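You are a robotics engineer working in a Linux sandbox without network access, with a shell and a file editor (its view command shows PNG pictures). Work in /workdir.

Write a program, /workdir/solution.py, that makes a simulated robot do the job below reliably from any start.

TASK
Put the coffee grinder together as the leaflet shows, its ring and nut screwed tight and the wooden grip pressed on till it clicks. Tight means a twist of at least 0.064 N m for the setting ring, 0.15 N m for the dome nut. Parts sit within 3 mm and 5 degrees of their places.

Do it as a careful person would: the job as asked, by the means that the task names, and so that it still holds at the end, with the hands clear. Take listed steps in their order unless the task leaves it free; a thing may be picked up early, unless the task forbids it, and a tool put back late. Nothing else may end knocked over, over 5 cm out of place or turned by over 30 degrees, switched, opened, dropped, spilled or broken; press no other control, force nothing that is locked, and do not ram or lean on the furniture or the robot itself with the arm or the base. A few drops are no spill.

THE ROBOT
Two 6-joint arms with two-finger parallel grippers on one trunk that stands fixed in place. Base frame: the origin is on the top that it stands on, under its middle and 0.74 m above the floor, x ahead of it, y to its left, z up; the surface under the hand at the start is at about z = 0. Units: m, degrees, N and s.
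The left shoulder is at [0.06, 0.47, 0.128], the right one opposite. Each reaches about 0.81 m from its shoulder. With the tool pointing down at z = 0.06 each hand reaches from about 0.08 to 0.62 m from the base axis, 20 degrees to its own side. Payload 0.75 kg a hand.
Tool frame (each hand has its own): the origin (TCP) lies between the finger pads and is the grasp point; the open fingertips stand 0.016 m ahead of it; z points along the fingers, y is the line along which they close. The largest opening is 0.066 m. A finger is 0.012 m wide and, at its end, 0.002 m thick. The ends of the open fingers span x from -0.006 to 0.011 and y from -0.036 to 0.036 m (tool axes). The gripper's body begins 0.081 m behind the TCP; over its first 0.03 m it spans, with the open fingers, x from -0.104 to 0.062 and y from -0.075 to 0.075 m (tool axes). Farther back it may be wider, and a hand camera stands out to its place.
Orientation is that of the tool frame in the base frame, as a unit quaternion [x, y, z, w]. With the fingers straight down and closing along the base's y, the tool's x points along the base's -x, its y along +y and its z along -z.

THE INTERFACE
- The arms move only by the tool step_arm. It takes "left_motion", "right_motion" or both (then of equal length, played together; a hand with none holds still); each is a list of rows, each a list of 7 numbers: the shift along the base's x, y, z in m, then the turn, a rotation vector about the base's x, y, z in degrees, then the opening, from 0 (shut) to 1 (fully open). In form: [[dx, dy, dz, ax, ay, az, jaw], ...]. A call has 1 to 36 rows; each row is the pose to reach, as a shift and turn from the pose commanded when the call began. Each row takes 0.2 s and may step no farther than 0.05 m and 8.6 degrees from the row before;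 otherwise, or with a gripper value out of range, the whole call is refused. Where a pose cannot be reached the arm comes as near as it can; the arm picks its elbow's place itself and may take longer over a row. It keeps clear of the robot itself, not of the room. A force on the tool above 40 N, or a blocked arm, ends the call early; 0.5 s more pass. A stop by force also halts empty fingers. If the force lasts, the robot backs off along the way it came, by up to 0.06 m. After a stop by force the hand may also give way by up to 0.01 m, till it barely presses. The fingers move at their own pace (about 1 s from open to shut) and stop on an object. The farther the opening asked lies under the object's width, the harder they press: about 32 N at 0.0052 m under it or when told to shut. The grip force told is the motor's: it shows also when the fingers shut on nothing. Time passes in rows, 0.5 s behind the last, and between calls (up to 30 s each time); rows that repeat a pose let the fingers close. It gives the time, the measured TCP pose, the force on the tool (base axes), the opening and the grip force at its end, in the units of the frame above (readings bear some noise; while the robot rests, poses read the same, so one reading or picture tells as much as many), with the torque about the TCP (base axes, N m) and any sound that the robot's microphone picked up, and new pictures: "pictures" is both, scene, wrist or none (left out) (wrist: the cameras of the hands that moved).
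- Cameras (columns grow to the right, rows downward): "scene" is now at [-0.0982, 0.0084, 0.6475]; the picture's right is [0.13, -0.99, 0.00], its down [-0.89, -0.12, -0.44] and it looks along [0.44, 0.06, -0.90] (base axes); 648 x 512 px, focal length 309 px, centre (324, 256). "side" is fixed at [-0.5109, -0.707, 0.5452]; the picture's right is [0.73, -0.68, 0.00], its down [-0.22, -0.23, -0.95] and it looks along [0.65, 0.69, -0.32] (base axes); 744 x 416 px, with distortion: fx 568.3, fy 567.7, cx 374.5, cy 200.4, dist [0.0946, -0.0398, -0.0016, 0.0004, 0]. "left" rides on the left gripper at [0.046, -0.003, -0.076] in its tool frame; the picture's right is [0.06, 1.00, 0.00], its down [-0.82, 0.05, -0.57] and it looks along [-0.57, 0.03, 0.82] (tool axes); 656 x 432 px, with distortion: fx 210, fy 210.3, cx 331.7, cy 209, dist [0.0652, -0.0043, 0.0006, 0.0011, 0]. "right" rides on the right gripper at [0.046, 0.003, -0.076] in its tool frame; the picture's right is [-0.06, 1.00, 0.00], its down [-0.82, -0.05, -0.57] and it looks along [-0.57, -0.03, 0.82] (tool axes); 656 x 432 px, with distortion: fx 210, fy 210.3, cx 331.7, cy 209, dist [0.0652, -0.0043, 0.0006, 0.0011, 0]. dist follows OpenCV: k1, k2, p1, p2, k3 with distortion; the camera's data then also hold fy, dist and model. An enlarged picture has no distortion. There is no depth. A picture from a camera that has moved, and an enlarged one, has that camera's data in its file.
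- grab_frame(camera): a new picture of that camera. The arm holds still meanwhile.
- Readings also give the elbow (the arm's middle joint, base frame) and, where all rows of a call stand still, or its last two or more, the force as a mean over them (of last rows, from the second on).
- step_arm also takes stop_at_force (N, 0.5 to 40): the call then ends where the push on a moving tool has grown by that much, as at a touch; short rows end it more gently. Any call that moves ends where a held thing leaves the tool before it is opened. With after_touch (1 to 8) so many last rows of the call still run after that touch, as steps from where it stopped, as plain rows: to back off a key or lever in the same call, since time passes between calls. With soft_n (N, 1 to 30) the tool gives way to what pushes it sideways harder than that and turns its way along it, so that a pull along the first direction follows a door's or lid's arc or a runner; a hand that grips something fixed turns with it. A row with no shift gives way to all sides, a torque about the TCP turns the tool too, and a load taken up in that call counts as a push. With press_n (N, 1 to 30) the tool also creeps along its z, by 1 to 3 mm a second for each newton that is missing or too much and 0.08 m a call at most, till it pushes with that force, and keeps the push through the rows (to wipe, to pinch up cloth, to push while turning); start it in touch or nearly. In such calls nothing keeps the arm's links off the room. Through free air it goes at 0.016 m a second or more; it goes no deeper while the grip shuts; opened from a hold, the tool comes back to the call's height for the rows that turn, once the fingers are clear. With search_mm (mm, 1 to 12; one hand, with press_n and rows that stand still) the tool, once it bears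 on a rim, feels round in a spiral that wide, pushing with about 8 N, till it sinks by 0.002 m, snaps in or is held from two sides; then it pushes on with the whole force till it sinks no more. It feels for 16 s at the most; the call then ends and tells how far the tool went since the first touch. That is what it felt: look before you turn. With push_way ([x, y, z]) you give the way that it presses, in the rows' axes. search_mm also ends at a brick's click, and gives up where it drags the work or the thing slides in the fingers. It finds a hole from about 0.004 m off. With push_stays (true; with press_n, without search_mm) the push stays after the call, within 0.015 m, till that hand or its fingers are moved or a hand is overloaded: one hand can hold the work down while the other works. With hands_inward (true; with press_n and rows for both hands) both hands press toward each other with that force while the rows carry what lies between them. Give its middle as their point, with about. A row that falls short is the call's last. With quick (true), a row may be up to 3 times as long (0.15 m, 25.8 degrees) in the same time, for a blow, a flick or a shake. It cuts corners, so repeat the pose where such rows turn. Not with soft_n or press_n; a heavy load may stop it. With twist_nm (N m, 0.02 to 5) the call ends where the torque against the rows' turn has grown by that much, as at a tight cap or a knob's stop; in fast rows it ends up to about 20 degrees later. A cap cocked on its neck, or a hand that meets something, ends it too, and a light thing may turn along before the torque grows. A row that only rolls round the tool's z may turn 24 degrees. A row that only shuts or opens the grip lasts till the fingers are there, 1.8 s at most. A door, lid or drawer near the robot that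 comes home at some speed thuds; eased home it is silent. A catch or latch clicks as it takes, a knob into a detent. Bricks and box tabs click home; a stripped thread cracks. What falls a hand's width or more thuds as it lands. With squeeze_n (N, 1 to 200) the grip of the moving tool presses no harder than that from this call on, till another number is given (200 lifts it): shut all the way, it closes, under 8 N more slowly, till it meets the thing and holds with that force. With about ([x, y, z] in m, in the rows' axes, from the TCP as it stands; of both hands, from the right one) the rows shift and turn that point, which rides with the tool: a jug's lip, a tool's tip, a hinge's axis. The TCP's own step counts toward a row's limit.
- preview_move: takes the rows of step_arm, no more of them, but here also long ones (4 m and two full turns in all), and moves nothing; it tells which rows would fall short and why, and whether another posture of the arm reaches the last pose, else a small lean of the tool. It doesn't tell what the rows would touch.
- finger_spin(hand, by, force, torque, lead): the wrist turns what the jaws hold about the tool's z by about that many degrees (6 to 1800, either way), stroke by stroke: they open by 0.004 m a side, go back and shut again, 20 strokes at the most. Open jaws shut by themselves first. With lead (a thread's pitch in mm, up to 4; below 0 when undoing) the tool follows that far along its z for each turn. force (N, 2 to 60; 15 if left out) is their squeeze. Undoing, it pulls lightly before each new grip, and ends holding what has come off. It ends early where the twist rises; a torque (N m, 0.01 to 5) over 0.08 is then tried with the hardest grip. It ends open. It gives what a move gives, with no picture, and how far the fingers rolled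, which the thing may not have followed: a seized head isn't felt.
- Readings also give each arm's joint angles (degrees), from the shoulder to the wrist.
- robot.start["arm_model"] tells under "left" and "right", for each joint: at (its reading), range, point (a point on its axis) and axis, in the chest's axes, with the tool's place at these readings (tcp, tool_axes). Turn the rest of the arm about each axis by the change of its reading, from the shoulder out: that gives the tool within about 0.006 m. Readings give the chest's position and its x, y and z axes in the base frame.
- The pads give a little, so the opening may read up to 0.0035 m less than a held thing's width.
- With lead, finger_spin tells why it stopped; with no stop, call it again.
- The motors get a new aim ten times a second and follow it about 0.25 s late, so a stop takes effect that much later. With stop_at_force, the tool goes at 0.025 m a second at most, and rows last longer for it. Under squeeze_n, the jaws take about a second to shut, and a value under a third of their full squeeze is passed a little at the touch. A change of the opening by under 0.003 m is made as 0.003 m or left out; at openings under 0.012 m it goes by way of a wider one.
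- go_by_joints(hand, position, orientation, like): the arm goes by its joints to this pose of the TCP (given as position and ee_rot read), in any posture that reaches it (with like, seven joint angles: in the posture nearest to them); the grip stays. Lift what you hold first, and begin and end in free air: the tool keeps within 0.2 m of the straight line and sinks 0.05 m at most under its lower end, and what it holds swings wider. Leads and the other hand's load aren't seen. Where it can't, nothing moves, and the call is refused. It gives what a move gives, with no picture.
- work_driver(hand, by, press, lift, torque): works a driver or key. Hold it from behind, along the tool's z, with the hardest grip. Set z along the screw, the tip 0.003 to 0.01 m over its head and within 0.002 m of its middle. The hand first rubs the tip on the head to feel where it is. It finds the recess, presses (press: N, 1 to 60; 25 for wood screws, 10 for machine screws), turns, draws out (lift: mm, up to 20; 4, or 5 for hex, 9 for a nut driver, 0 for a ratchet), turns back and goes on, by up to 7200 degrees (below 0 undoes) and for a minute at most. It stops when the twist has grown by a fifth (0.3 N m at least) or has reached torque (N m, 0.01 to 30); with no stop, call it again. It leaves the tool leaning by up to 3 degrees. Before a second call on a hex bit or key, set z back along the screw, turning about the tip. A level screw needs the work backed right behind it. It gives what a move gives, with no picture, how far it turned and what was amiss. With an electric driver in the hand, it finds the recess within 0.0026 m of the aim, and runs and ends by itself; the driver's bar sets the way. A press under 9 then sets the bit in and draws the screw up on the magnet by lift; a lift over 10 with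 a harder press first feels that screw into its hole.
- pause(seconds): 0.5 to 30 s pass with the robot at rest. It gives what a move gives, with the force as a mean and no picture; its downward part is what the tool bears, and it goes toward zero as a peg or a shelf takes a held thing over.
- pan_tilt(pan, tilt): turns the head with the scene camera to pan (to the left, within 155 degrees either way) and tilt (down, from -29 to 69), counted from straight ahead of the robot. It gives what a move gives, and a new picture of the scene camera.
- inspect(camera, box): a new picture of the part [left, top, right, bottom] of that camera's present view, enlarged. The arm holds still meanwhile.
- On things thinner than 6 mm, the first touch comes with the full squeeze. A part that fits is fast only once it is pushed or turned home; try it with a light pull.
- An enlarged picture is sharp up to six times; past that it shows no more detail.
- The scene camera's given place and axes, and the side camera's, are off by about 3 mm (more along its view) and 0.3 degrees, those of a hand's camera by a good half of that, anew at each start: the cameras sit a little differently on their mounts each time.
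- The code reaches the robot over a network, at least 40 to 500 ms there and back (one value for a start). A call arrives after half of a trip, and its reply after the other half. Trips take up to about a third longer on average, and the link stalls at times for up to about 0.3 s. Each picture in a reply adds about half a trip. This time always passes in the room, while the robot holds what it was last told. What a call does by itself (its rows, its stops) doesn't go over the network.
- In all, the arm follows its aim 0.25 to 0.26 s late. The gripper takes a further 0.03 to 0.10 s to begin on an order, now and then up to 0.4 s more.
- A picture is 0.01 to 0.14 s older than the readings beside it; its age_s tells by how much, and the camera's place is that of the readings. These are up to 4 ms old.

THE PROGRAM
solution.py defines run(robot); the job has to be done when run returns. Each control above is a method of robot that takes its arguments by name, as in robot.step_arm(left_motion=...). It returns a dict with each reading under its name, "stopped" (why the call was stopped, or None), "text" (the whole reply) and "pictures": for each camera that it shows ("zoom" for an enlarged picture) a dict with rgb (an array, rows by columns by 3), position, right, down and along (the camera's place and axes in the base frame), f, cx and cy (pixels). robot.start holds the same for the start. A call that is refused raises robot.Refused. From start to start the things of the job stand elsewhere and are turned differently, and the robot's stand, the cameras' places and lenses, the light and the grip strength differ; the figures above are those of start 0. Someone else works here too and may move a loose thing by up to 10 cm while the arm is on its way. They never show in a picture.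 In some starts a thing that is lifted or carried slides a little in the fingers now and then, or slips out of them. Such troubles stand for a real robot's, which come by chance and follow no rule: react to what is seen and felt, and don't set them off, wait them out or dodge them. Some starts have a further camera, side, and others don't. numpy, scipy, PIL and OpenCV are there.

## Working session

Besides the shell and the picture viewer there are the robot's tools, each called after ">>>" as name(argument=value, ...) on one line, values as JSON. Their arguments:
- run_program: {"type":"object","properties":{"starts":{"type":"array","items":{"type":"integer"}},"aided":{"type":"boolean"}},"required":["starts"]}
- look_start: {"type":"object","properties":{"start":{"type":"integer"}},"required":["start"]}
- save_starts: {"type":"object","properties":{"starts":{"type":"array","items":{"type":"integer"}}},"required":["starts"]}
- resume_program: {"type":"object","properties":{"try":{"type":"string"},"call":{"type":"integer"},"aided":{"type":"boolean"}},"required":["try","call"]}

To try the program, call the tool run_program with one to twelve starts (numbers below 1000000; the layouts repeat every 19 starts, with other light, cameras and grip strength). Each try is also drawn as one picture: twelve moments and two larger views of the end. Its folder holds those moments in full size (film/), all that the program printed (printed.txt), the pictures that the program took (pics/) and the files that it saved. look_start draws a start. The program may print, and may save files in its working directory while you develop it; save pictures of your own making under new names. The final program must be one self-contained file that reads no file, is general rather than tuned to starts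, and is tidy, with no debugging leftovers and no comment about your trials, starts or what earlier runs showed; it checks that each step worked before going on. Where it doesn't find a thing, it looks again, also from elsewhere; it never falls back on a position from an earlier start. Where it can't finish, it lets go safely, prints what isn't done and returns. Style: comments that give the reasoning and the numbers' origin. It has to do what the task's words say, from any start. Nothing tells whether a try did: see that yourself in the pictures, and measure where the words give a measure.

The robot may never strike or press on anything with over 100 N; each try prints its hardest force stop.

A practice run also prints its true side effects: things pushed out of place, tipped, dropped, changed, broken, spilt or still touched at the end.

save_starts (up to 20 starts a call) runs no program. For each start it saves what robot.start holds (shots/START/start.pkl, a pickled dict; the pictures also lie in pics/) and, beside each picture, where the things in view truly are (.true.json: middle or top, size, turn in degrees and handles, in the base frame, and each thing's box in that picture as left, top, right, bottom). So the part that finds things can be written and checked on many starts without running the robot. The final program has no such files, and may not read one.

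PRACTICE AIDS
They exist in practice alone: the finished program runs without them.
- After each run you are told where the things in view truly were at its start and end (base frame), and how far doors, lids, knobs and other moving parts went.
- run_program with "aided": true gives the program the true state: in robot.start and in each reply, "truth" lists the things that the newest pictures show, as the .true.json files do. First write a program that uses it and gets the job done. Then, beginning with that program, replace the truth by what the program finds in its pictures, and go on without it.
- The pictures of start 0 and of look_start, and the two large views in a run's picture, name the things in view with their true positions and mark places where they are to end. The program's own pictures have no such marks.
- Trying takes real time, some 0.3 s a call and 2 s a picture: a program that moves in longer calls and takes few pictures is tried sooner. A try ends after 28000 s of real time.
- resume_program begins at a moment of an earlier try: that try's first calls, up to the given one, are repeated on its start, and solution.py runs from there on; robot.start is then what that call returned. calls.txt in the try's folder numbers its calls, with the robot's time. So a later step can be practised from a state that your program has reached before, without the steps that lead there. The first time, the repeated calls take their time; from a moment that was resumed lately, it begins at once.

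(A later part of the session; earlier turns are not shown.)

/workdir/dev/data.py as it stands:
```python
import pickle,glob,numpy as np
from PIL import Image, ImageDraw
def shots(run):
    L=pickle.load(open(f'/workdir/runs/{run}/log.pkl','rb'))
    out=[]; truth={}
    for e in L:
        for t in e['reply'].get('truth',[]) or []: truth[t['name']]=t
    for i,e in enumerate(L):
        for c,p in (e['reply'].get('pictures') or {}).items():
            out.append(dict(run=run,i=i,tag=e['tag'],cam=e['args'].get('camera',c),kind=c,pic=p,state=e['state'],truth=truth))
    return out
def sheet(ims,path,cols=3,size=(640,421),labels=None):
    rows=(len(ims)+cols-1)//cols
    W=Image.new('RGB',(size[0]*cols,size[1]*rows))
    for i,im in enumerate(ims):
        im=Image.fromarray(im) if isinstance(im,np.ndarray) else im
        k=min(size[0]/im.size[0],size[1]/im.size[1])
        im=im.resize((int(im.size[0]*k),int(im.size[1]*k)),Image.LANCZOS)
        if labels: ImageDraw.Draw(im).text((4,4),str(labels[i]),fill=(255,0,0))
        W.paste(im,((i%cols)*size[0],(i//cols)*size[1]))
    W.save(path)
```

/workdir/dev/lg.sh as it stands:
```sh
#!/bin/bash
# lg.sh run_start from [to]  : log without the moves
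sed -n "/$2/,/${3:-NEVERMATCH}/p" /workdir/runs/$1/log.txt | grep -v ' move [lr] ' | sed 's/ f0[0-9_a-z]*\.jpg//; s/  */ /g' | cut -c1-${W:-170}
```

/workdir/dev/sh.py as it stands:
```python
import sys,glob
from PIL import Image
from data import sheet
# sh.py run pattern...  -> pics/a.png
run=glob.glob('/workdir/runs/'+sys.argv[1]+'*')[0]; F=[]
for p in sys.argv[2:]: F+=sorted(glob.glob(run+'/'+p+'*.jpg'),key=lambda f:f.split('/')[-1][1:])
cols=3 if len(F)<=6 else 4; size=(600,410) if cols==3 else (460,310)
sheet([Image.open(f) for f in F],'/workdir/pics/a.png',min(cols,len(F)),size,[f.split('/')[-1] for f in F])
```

View /workdir/pics/a.png

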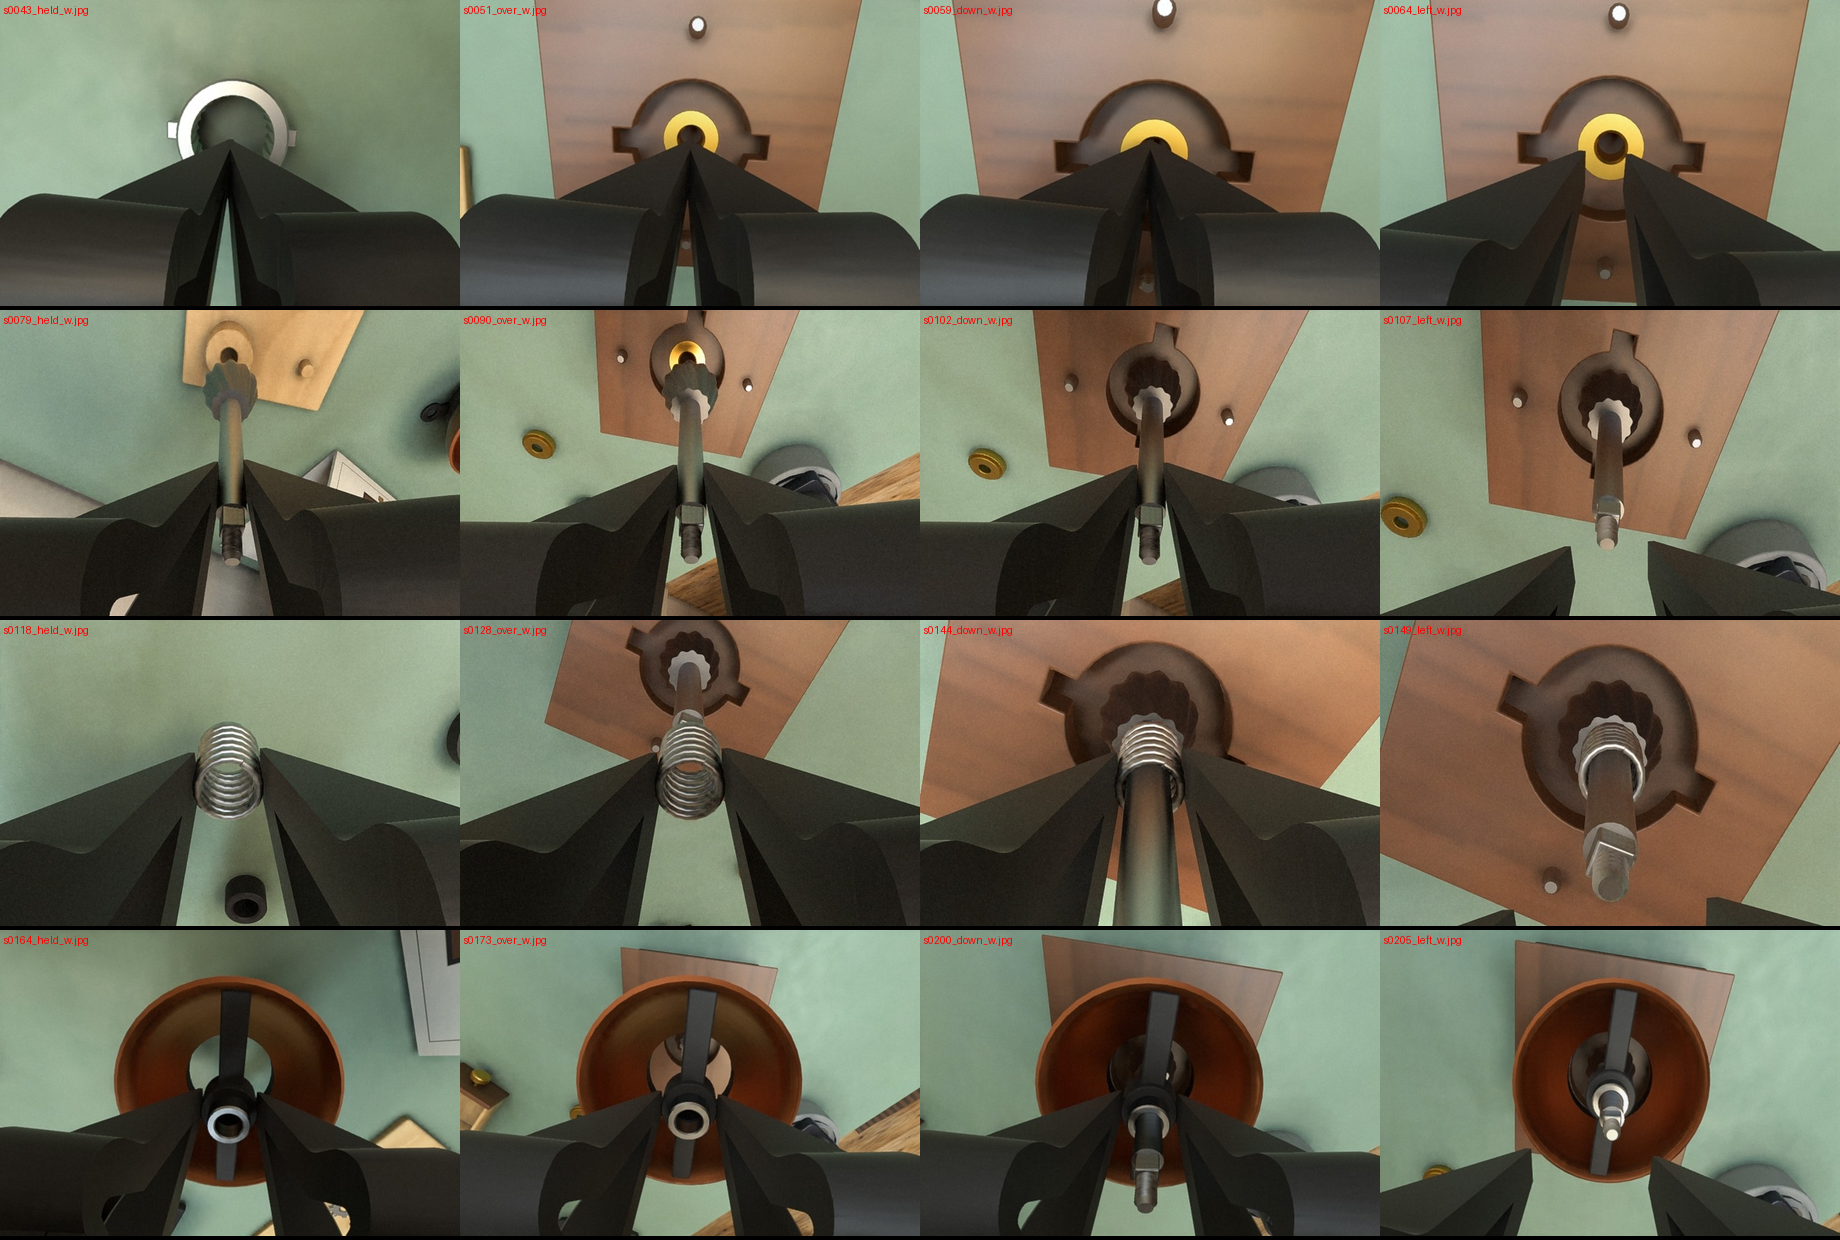

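```bash
cd /workdir/dev; W=200 ./lg.sh 016_start4 'fit scene' '===== burr' | grep -v ' off \[' | head -50; grep -B3 Traceback ../runs/016_start16/log.txt | cut -c1-200; grep -A12 '===== ring' ../runs/016_start35/log.txt | cut -c1-150; python3 sh.py 016_start4 's00[0-7]'
```

```text
[10|15] fit scene grinder body 0.89 chi 2 sd 4.7 d [ 3.2 -0.9 0. ] [ 0.1 -0. -0.5]
[13|21] fit left grinder body 0.93 chi 0 sd 18.8 d [ 4.5 -2.1 0.1] [ 0.5 -0.2 1.6]
[15|25] fit left grinder body 0.91 chi 1 sd 1.3 d [0.6 0.8 0.6] [-0.2 0.1 -0. ]
[18|32] fit left grinder body 0.93 chi 1 sd 0.7 d [ 0.3 0.3 -0.1] [-0.1 -0. -0.1]
[20|39] left dq [-0.18 -0.11 0.04 1.05 -0.65 0.49] base [-1.34 1.44 0.29] cam [-0.53 0.38 0.94] sd [3.39 1.65 0.83] [0.18 0.17 0.29] trim [-0.08 -0.11 -0. -0.11 -0.19 -0.02 -0.03 -0.01 0.25 0.02 -0.05
[20|39] right dq [0. 0. 0. 0. 0. 0.] base [0. 0. 0.] cam [-1.08 0.17 2.37] sd [13.2 13.41 5.35] [2.84 2.73 2.6 ] trim [ 0.08 0.04 -0.03 -0.01 -0.19 0.09 0. 0. 0.06 0.03 0.1 0.05]
[20|39] checkpoint cal
[20|39] ===== drawer
[20|39] [[-0. 1. -0. 0. ]
 [ 0.94 0. 0.34 -0.01]
 [ 0.34 0. -0.94 0.04]
 [ 0. 0. 0. 1. ]]
[22|43] fit left grounds drawer 0.75 chi 2 sd 1.5 d [ 0. 0.6 -0.6] [ 0.1 -0.2 0.4]
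[28|51] fit left grounds drawer 0.78 chi 0 sd 1.1 d [ 0. -0.3 0.1] [ 0.6 -0.7 -0.1]
[30|51] grounds drawer: believed [236.9 355. 29. ] yaw 107.7 lean 0.8 | true(30) [237. 355. 29.] yaw 108.0 tilt 0 top 0.069
[33|59] fit left grounds drawer 0.68 chi 0 sd 0.8 d [-0.1 -0.1 -0.2] [-0.2 -0.3 -0.1]
[34|59] fit left grinder body 0.95 chi 4 sd 0.7 d [-0.1 -0.9 -0.7] [ 0.1 -0. -0.1]
[34|59] grounds drawer: believed [241.8 122. 41.2] yaw -81.9 lean 0.6 | true(34) [243. 122. 40.] yaw -82.0 tilt 2 top 0.083
[36|61] grinder body: believed [366.1 139.8 -0.1] yaw -81.6 lean 0.1 | true(36) [366. 140. 0.] yaw -82.0 tilt 0 top 0.098
[49|78] grounds drawer: believed [298.1 127.6 14.7] yaw -82.5 lean 0.3 | true(49) [297. 127. 5.] yaw -82.0 tilt 9 top 0.063
[52|82] fit left grounds drawer 0.46 chi 1 sd 1.0 d [-0.5 -0.3 0.2] [-0.6 0.8 -0.3]
[54|82] grounds drawer: believed [298.2 128.1 14.5] yaw -82.0 lean 1.2 | true(54) [290. 130. 0.] yaw -82.0 tilt 0 top 0.04
[54|82] out 0.05040596243606399
[58|94] push 0.03 [ 2. -36.12 -0.62]
[59|95] push 0.015 [ 3.99 -20.97 0.05]
[60|97] push 0.005 [ 3.32 -10.42 -0.89]
[61|98] push 0 [ 3.27 -5.34 0.68]
[62|100] push -0.004 [ 2.99 -1.47 0.92]
[63|102] push -0.008 [2.93 2.36 0.79]
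[67|106] fit left grinder body 0.15 chi 1 sd 0.4 d [-0.1 0.2 -0. ] [-0. 0. 0.]
[68|106] fit left grounds drawer 0.24 chi 6 sd 1.5 d [-2.5 0.8 0.1] [0.5 0.9 1.5]
[70|106] grinder body: believed [366.1 139.8 -0.1] yaw -81.6 lean 0.1 | true(70) [446. 152. 0.] yaw -84.0 tilt 0 top 0.098
[70|106] grounds drawer: believed [347.8 137.1 11.9] yaw -81.6 lean 0.1 | true(70) [330. 142. 0.] yaw -84.0 tilt 0 top 0.04
[70|106] checkpoint drawer
[70|106] ===== ring burr
[73|113] fit left ring burr 0.74 chi 1 sd 0.8 d [ 0.5 0.3 -0.3] [-0. -0. 0.1]
[82|126] fit left ring burr 0.73 chi 0 sd 1.0 d [ 0.2 0.1 -0.2] [-0.1 0.7 -0.6]
[84|126] ring burr: believed [231.7 466.6 34. ] yaw 167.8 lean 0.5 | true(84) [232. 467. 34.] yaw 167.0 tilt 1 top 0.058
[86|130] fit left ring burr 0.81 chi 0 sd 0.8 d [ 0. -0. -0.] [-0. -0.6 0.8]
[86|130] ring burr: believed [365.2 137.8 103. ] yaw 97.5 lean 0.6 | true(86) [366. 138. 103.] yaw 98.0 tilt 1 top 0.127
[87|130] fit left grinder body 0.13 chi 1 sd 0.3 d [ 0.1 -0.1 -0. ] [-0. -0. -0.]
[91|133] ring burr: believed [365.5 139.3 91.5] yaw 98.3 lean 0.2 | true(91) [366. 139. 91.] yaw 99.0 tilt 0 top 0.116
[97|140] ring burr: believed [365.2 139.6 69.1] yaw 98.7 lean 0.3 | true(97) [365. 140. 69.] yaw 99.0 tilt 0 top 0.093
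[100|144] fit left ring burr 0.10 chi 9 sd 0.6 d [ 1.2 -0.9 -0.5] [-0.3 -0.3 -0.1]
[102|144] ring burr: believed [365.6 139.7 71. ] yaw 98.7 lean 0.1 | true(102) [371. 141. 34.] yaw 90.0 tilt 0 top 0.058
[102|144] checkpoint burr
[102|144] ===== burr shaft
[30|70] ===== ring burr
[31|75]   move l n=18 at [144.2 232.2  71.1] miss [0.2 1.3 1.7] [-0.  -0.2  0.2] F [-0.6, -0.7, -0.2] w 61.9
[32|75]   fit left ring burr 0.44 chi 45 sd 1.6 d [ 1.8 -5.7 -0.3] [-0.4  0.1 -0.1] f0032_0_l_burr.jpg
[32|75] Traceback (most recent call last):
[30|67] ===== ring burr
[31|72]   move l n=18 at [144.8 231.3  70.9] miss [0.7 0.4 1.7] [-0.6 -0.5  0.2] F [0.1, -0.5, 1.1] w 61.9
[32|72]   fit left ring burr 0.81 chi 1 sd 1.6 d [ 0.6 -0.  -0.6] [0.  0.1 0.1] f0032_0_l_burr.jpg
[33|74]   move l n=2 at [143.5 232.8  38. ] miss [-0.5  1.7  0.5] [-0.   0.   0.3] F [-1.0, 2.9, -0.3] w 61.9
[34|75]   move l n=2 at [144.5 229.8  20.5] miss [ 0.5 -1.4  0.9] [ 0.  -0.  -0.1] F [0.0, 0.6, 0.8] w 61.9
[35|77]   move l n=1 at [143.8 229.6  17.9] miss [-0.1 -1.6  0.3] [0.2 0.2 0. ] F [0.6, -1.6, 0.4] w 61.9
[36|78]   move l n=1 at [144.2 228.7  17.6] miss [ 0.3 -2.4  0. ] [-0.1  0.2 -0. ] F [0.5, -2.0, 0.0] w 61.9
[37|80]   move l n=1 at [144.6 229.2  17.6] miss [ 0.6 -2.   0. ] [ 0.1 -0.   0. ] F [1.7, -1.9, 0.1] w 61.9
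[38|81]   move l n=1 at [144.8 229.9  16.8] miss [ 0.9 -1.2 -0.7] [-0.1  0.  -0. ] F [0.7, -2.9, -0.5] w 61.9
[40|84]   >> step_arm stopped in row 6 (left hand): the held thing left the tool; the commanded pose is now the measured one stopped in row 6 (left ha
[40|84]   move l n=4 at [144.6 230.4  49.8] miss [-0.3  0.5 -1.9] [ 0.1 -0.2  0. ] F [0.7, -1.5, 0.0] w 0.0
[41|84]   fit left ring burr 0.17 chi 1 sd 1.0 d [0.4 0.5 0.2] [ 0.9 -0.  -0. ] f0041_1_l_burr.jpg
[43|84] ring burr: believed [143.8 231.6  33.1] yaw 45.0 lean 0.2 | true(43) [144. 232.   0.] yaw 45.0 tilt 0 top 0.024
```

View /workdir/pics/a.png

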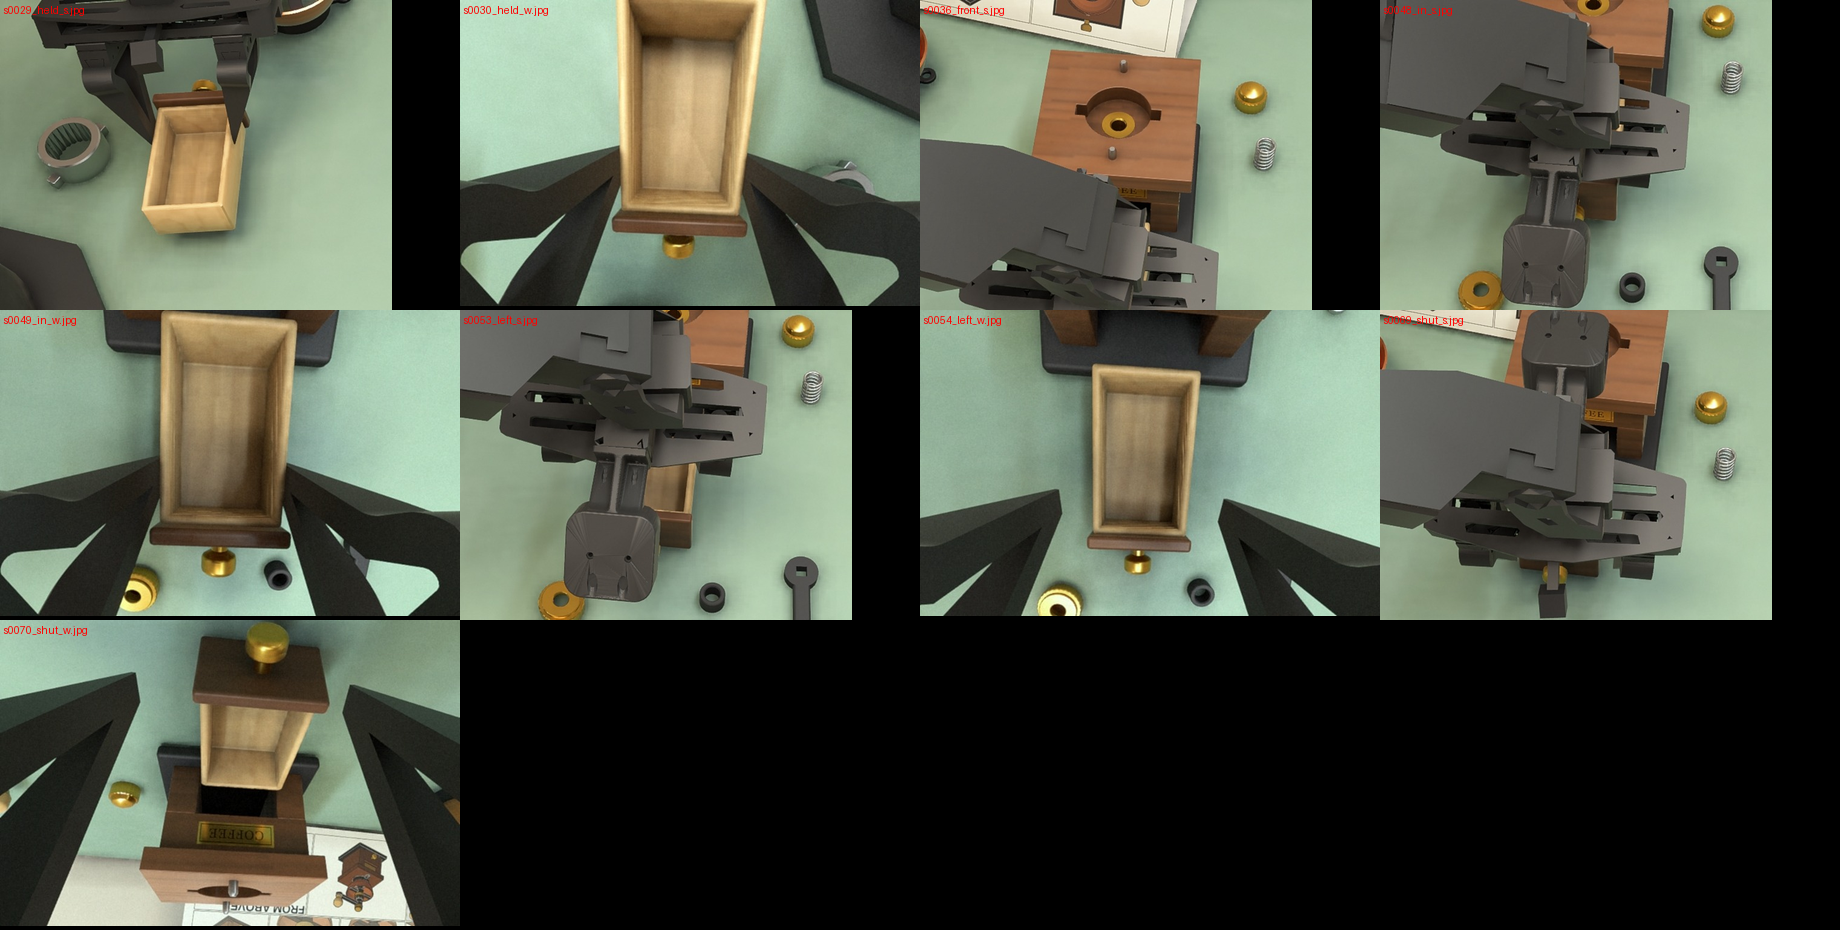

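```bash
cd /workdir/dev; W=260 ./lg.sh 016_start16 'fit scene' | head -14;  python3 sh.py 016_start16 f00[123]; grep -A12 'grinder body: believed' ../runs/016_start4/log.txt | head -24 | cut -c1-150
```

```text
[10|15] fit scene grinder body 0.93 chi 5 sd 4.3 d [1. 0.3 8. ] [0. 0.2 0.4]
[13|23] fit left grinder body 0.52 chi 2 sd 18.9 d [-10.1 13.1 12.5] [-1.6 0.5 -2.1]
[15|28] fit left grinder body 0.89 chi 13 sd 1.6 d [2.3 1.8 1.5] [-1. 0.4 -0.7]
[18|35] fit left grinder body 0.87 chi 5 sd 0.8 d [-0.6 -0.1 0.2] [0. 0.2 0.1]
[23|50] fit right grinder body 0.93 chi 1 sd 18.9 d [-3.8 -4.4 -2.7] [ 0.8 -1.8 1.9]
[25|55] fit right grinder body 0.93 chi 3 sd 1.3 d [-1.2 -0. -0.5] [0.2 0. 0. ]
[28|62] fit right grinder body 0.95 chi 0 sd 0.8 d [-0.1 0.2 -0.1] [-0.1 0. 0. ]
[30|70] left dq [-0.35 -0.21 1.33 0.05 0.6 -2.57] base [2.96 5.51 3.34] cam [-0.03 0.05 -0.48] sd [4.99 1.77 1.18] [0.21 0.19 0.29] trim [-0.12 -0.15 -0.21 -0.36 -0.06 0. 0.01 -0.18 0.05 -0.37 -0.08 -0.03]
[30|70] right dq [ 0.05 0.18 -0.55 0.44 -0.42 -2.83] base [-3.6 -1.04 -0.58] cam [ 1.88 -0.25 -0.53] sd [4.03 1.52 0.92] [0.18 0.17 0.28] trim [-0.06 -0.18 0.01 -0.03 0.04 -0.04 -0.07 -0.11 -0.12 0.06 -0.16 -0.18]
[30|70] checkpoint cal
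[30|70] ===== ring burr
[32|75] fit left ring burr 0.44 chi 45 sd 1.6 d [ 1.8 -5.7 -0.3] [-0.4 0.1 -0.1]
[32|75] Traceback (most recent call last):
 File "solution.py", line 1220, in run
[36|61] grinder body: believed [366.1 139.8  -0.1] yaw -81.6 lean 0.1 | true(36) [366. 140.   0.] yaw -82.0 tilt 0 top 0.098
[37|63]   move l n=1 at [245.3 119.7  34.2] miss [-6.7 -3.  -1.3] [-0.3  0.1 -0. ] F [-4.2, 0.1, 0.3] w 53.2
[38|64]   move l n=1 at [245.5 120.1  34.2] miss [-6.5 -2.6 -1.3] [-0.3  0.6 -0. ] F [-5.4, -2.9, -1.5] w 53.2
[39|66]   move l n=1 at [245.6 120.2  34.3] miss [-6.4 -2.5 -1.2] [-0.3  0.6 -0. ] F [-7.0, -1.7, -0.7] w 53.2
[40|67]   move l n=1 at [245.6 120.3  34.5] miss [-6.4 -2.4 -1. ] [-0.3  0.6 -0.1] F [-7.2, -3.2, -1.0] w 53.2
[41|68]   move l n=1 at [246.3 121.3  34.5] miss [-5.6 -1.4 -0.9] [ 0.   0.8 -0.4] F [-8.3, -3.8, -0.3] w 53.2
[42|70]   move l n=1 at [246.4 121.3  34.5] miss [-5.5 -1.4 -0.9] [-0.   0.7 -0.2] F [-8.9, -3.5, -0.5] w 53.2
[43|71]   move l n=1 at [247.2 121.3  35. ] miss [-4.8 -1.4 -0.5] [-0.1  0.6 -0.2] F [-8.4, -4.6, 0.3] w 53.2
[43|71]    grounds drawer off [-95.13 -14.96  -0.27] lean 0.6
[44|73]   move l n=3 at [259.5 122.6  36.7] miss [-3.4 -1.7  1.3] [-0.3  0.4 -0.6] F [-10.0, -1.7, 0.4] w 53.2
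[44|73]    grounds drawer off [-82.73 -13.78   1.51] lean 0.5
[45|74]   move l n=3 at [268.4 123.5  37.7] miss [-4.4 -2.2  2.2] [-0.3  0.3 -0.8] F [-8.8, -0.1, 0.6] w 53.2
[45|74]    grounds drawer off [-73.78 -12.83   2.47] lean 0.4
--
[70|106] grinder body: believed [366.1 139.8  -0.1] yaw -81.6 lean 0.1 | true(70) [446. 152.   0.] yaw -84.0 tilt 0 top 0.098
[70|106] grounds drawer: believed [347.8 137.1  11.9] yaw -81.6 lean 0.1 | true(70) [330. 142.   0.] yaw -84.0 tilt 0 top 0.04
[70|106] checkpoint drawer
[70|106] ===== ring burr
[72|113]   move l n=21 at [231.5 469.2  68.3] miss [-2.5  3.2  0.8] [ 0.1 -0.1  0.4] F [-1.4, 1.1, -1.9] w 62.1
[73|113]   fit left ring burr 0.74 chi 1 sd 0.8 d [ 0.5  0.3 -0.3] [-0.  -0.   0.1] f0073_4_l_burr.jpg
[74|115]   move l n=2 at [236.7 466.   37.7] miss [ 2.7 -0.2  2.1] [ 0.3 -0.3 -0.2] F [1.0, -0.8, 1.1] w 62.1
[75|116]   move l n=1 at [235.  467.7  36. ] miss [1.  1.5 0.4] [ 0.  -0.2  0.6] F [0.8, 1.1, -0.6] w 62.1
[76|118]   move l n=2 at [233.4 465.9  19.7] miss [-0.6 -0.4  0.1] [ 0.1 -0.2 -0.3] F [-1.0, -0.5, -0.6] w 62.1
[77|119]   move l n=1 at [236.3 467.2  18.2] miss [2.1 1.  0.6] [-0.1 -0.8 -0. ] F [-2.3, -0.3, -0.1] w 62.1
```

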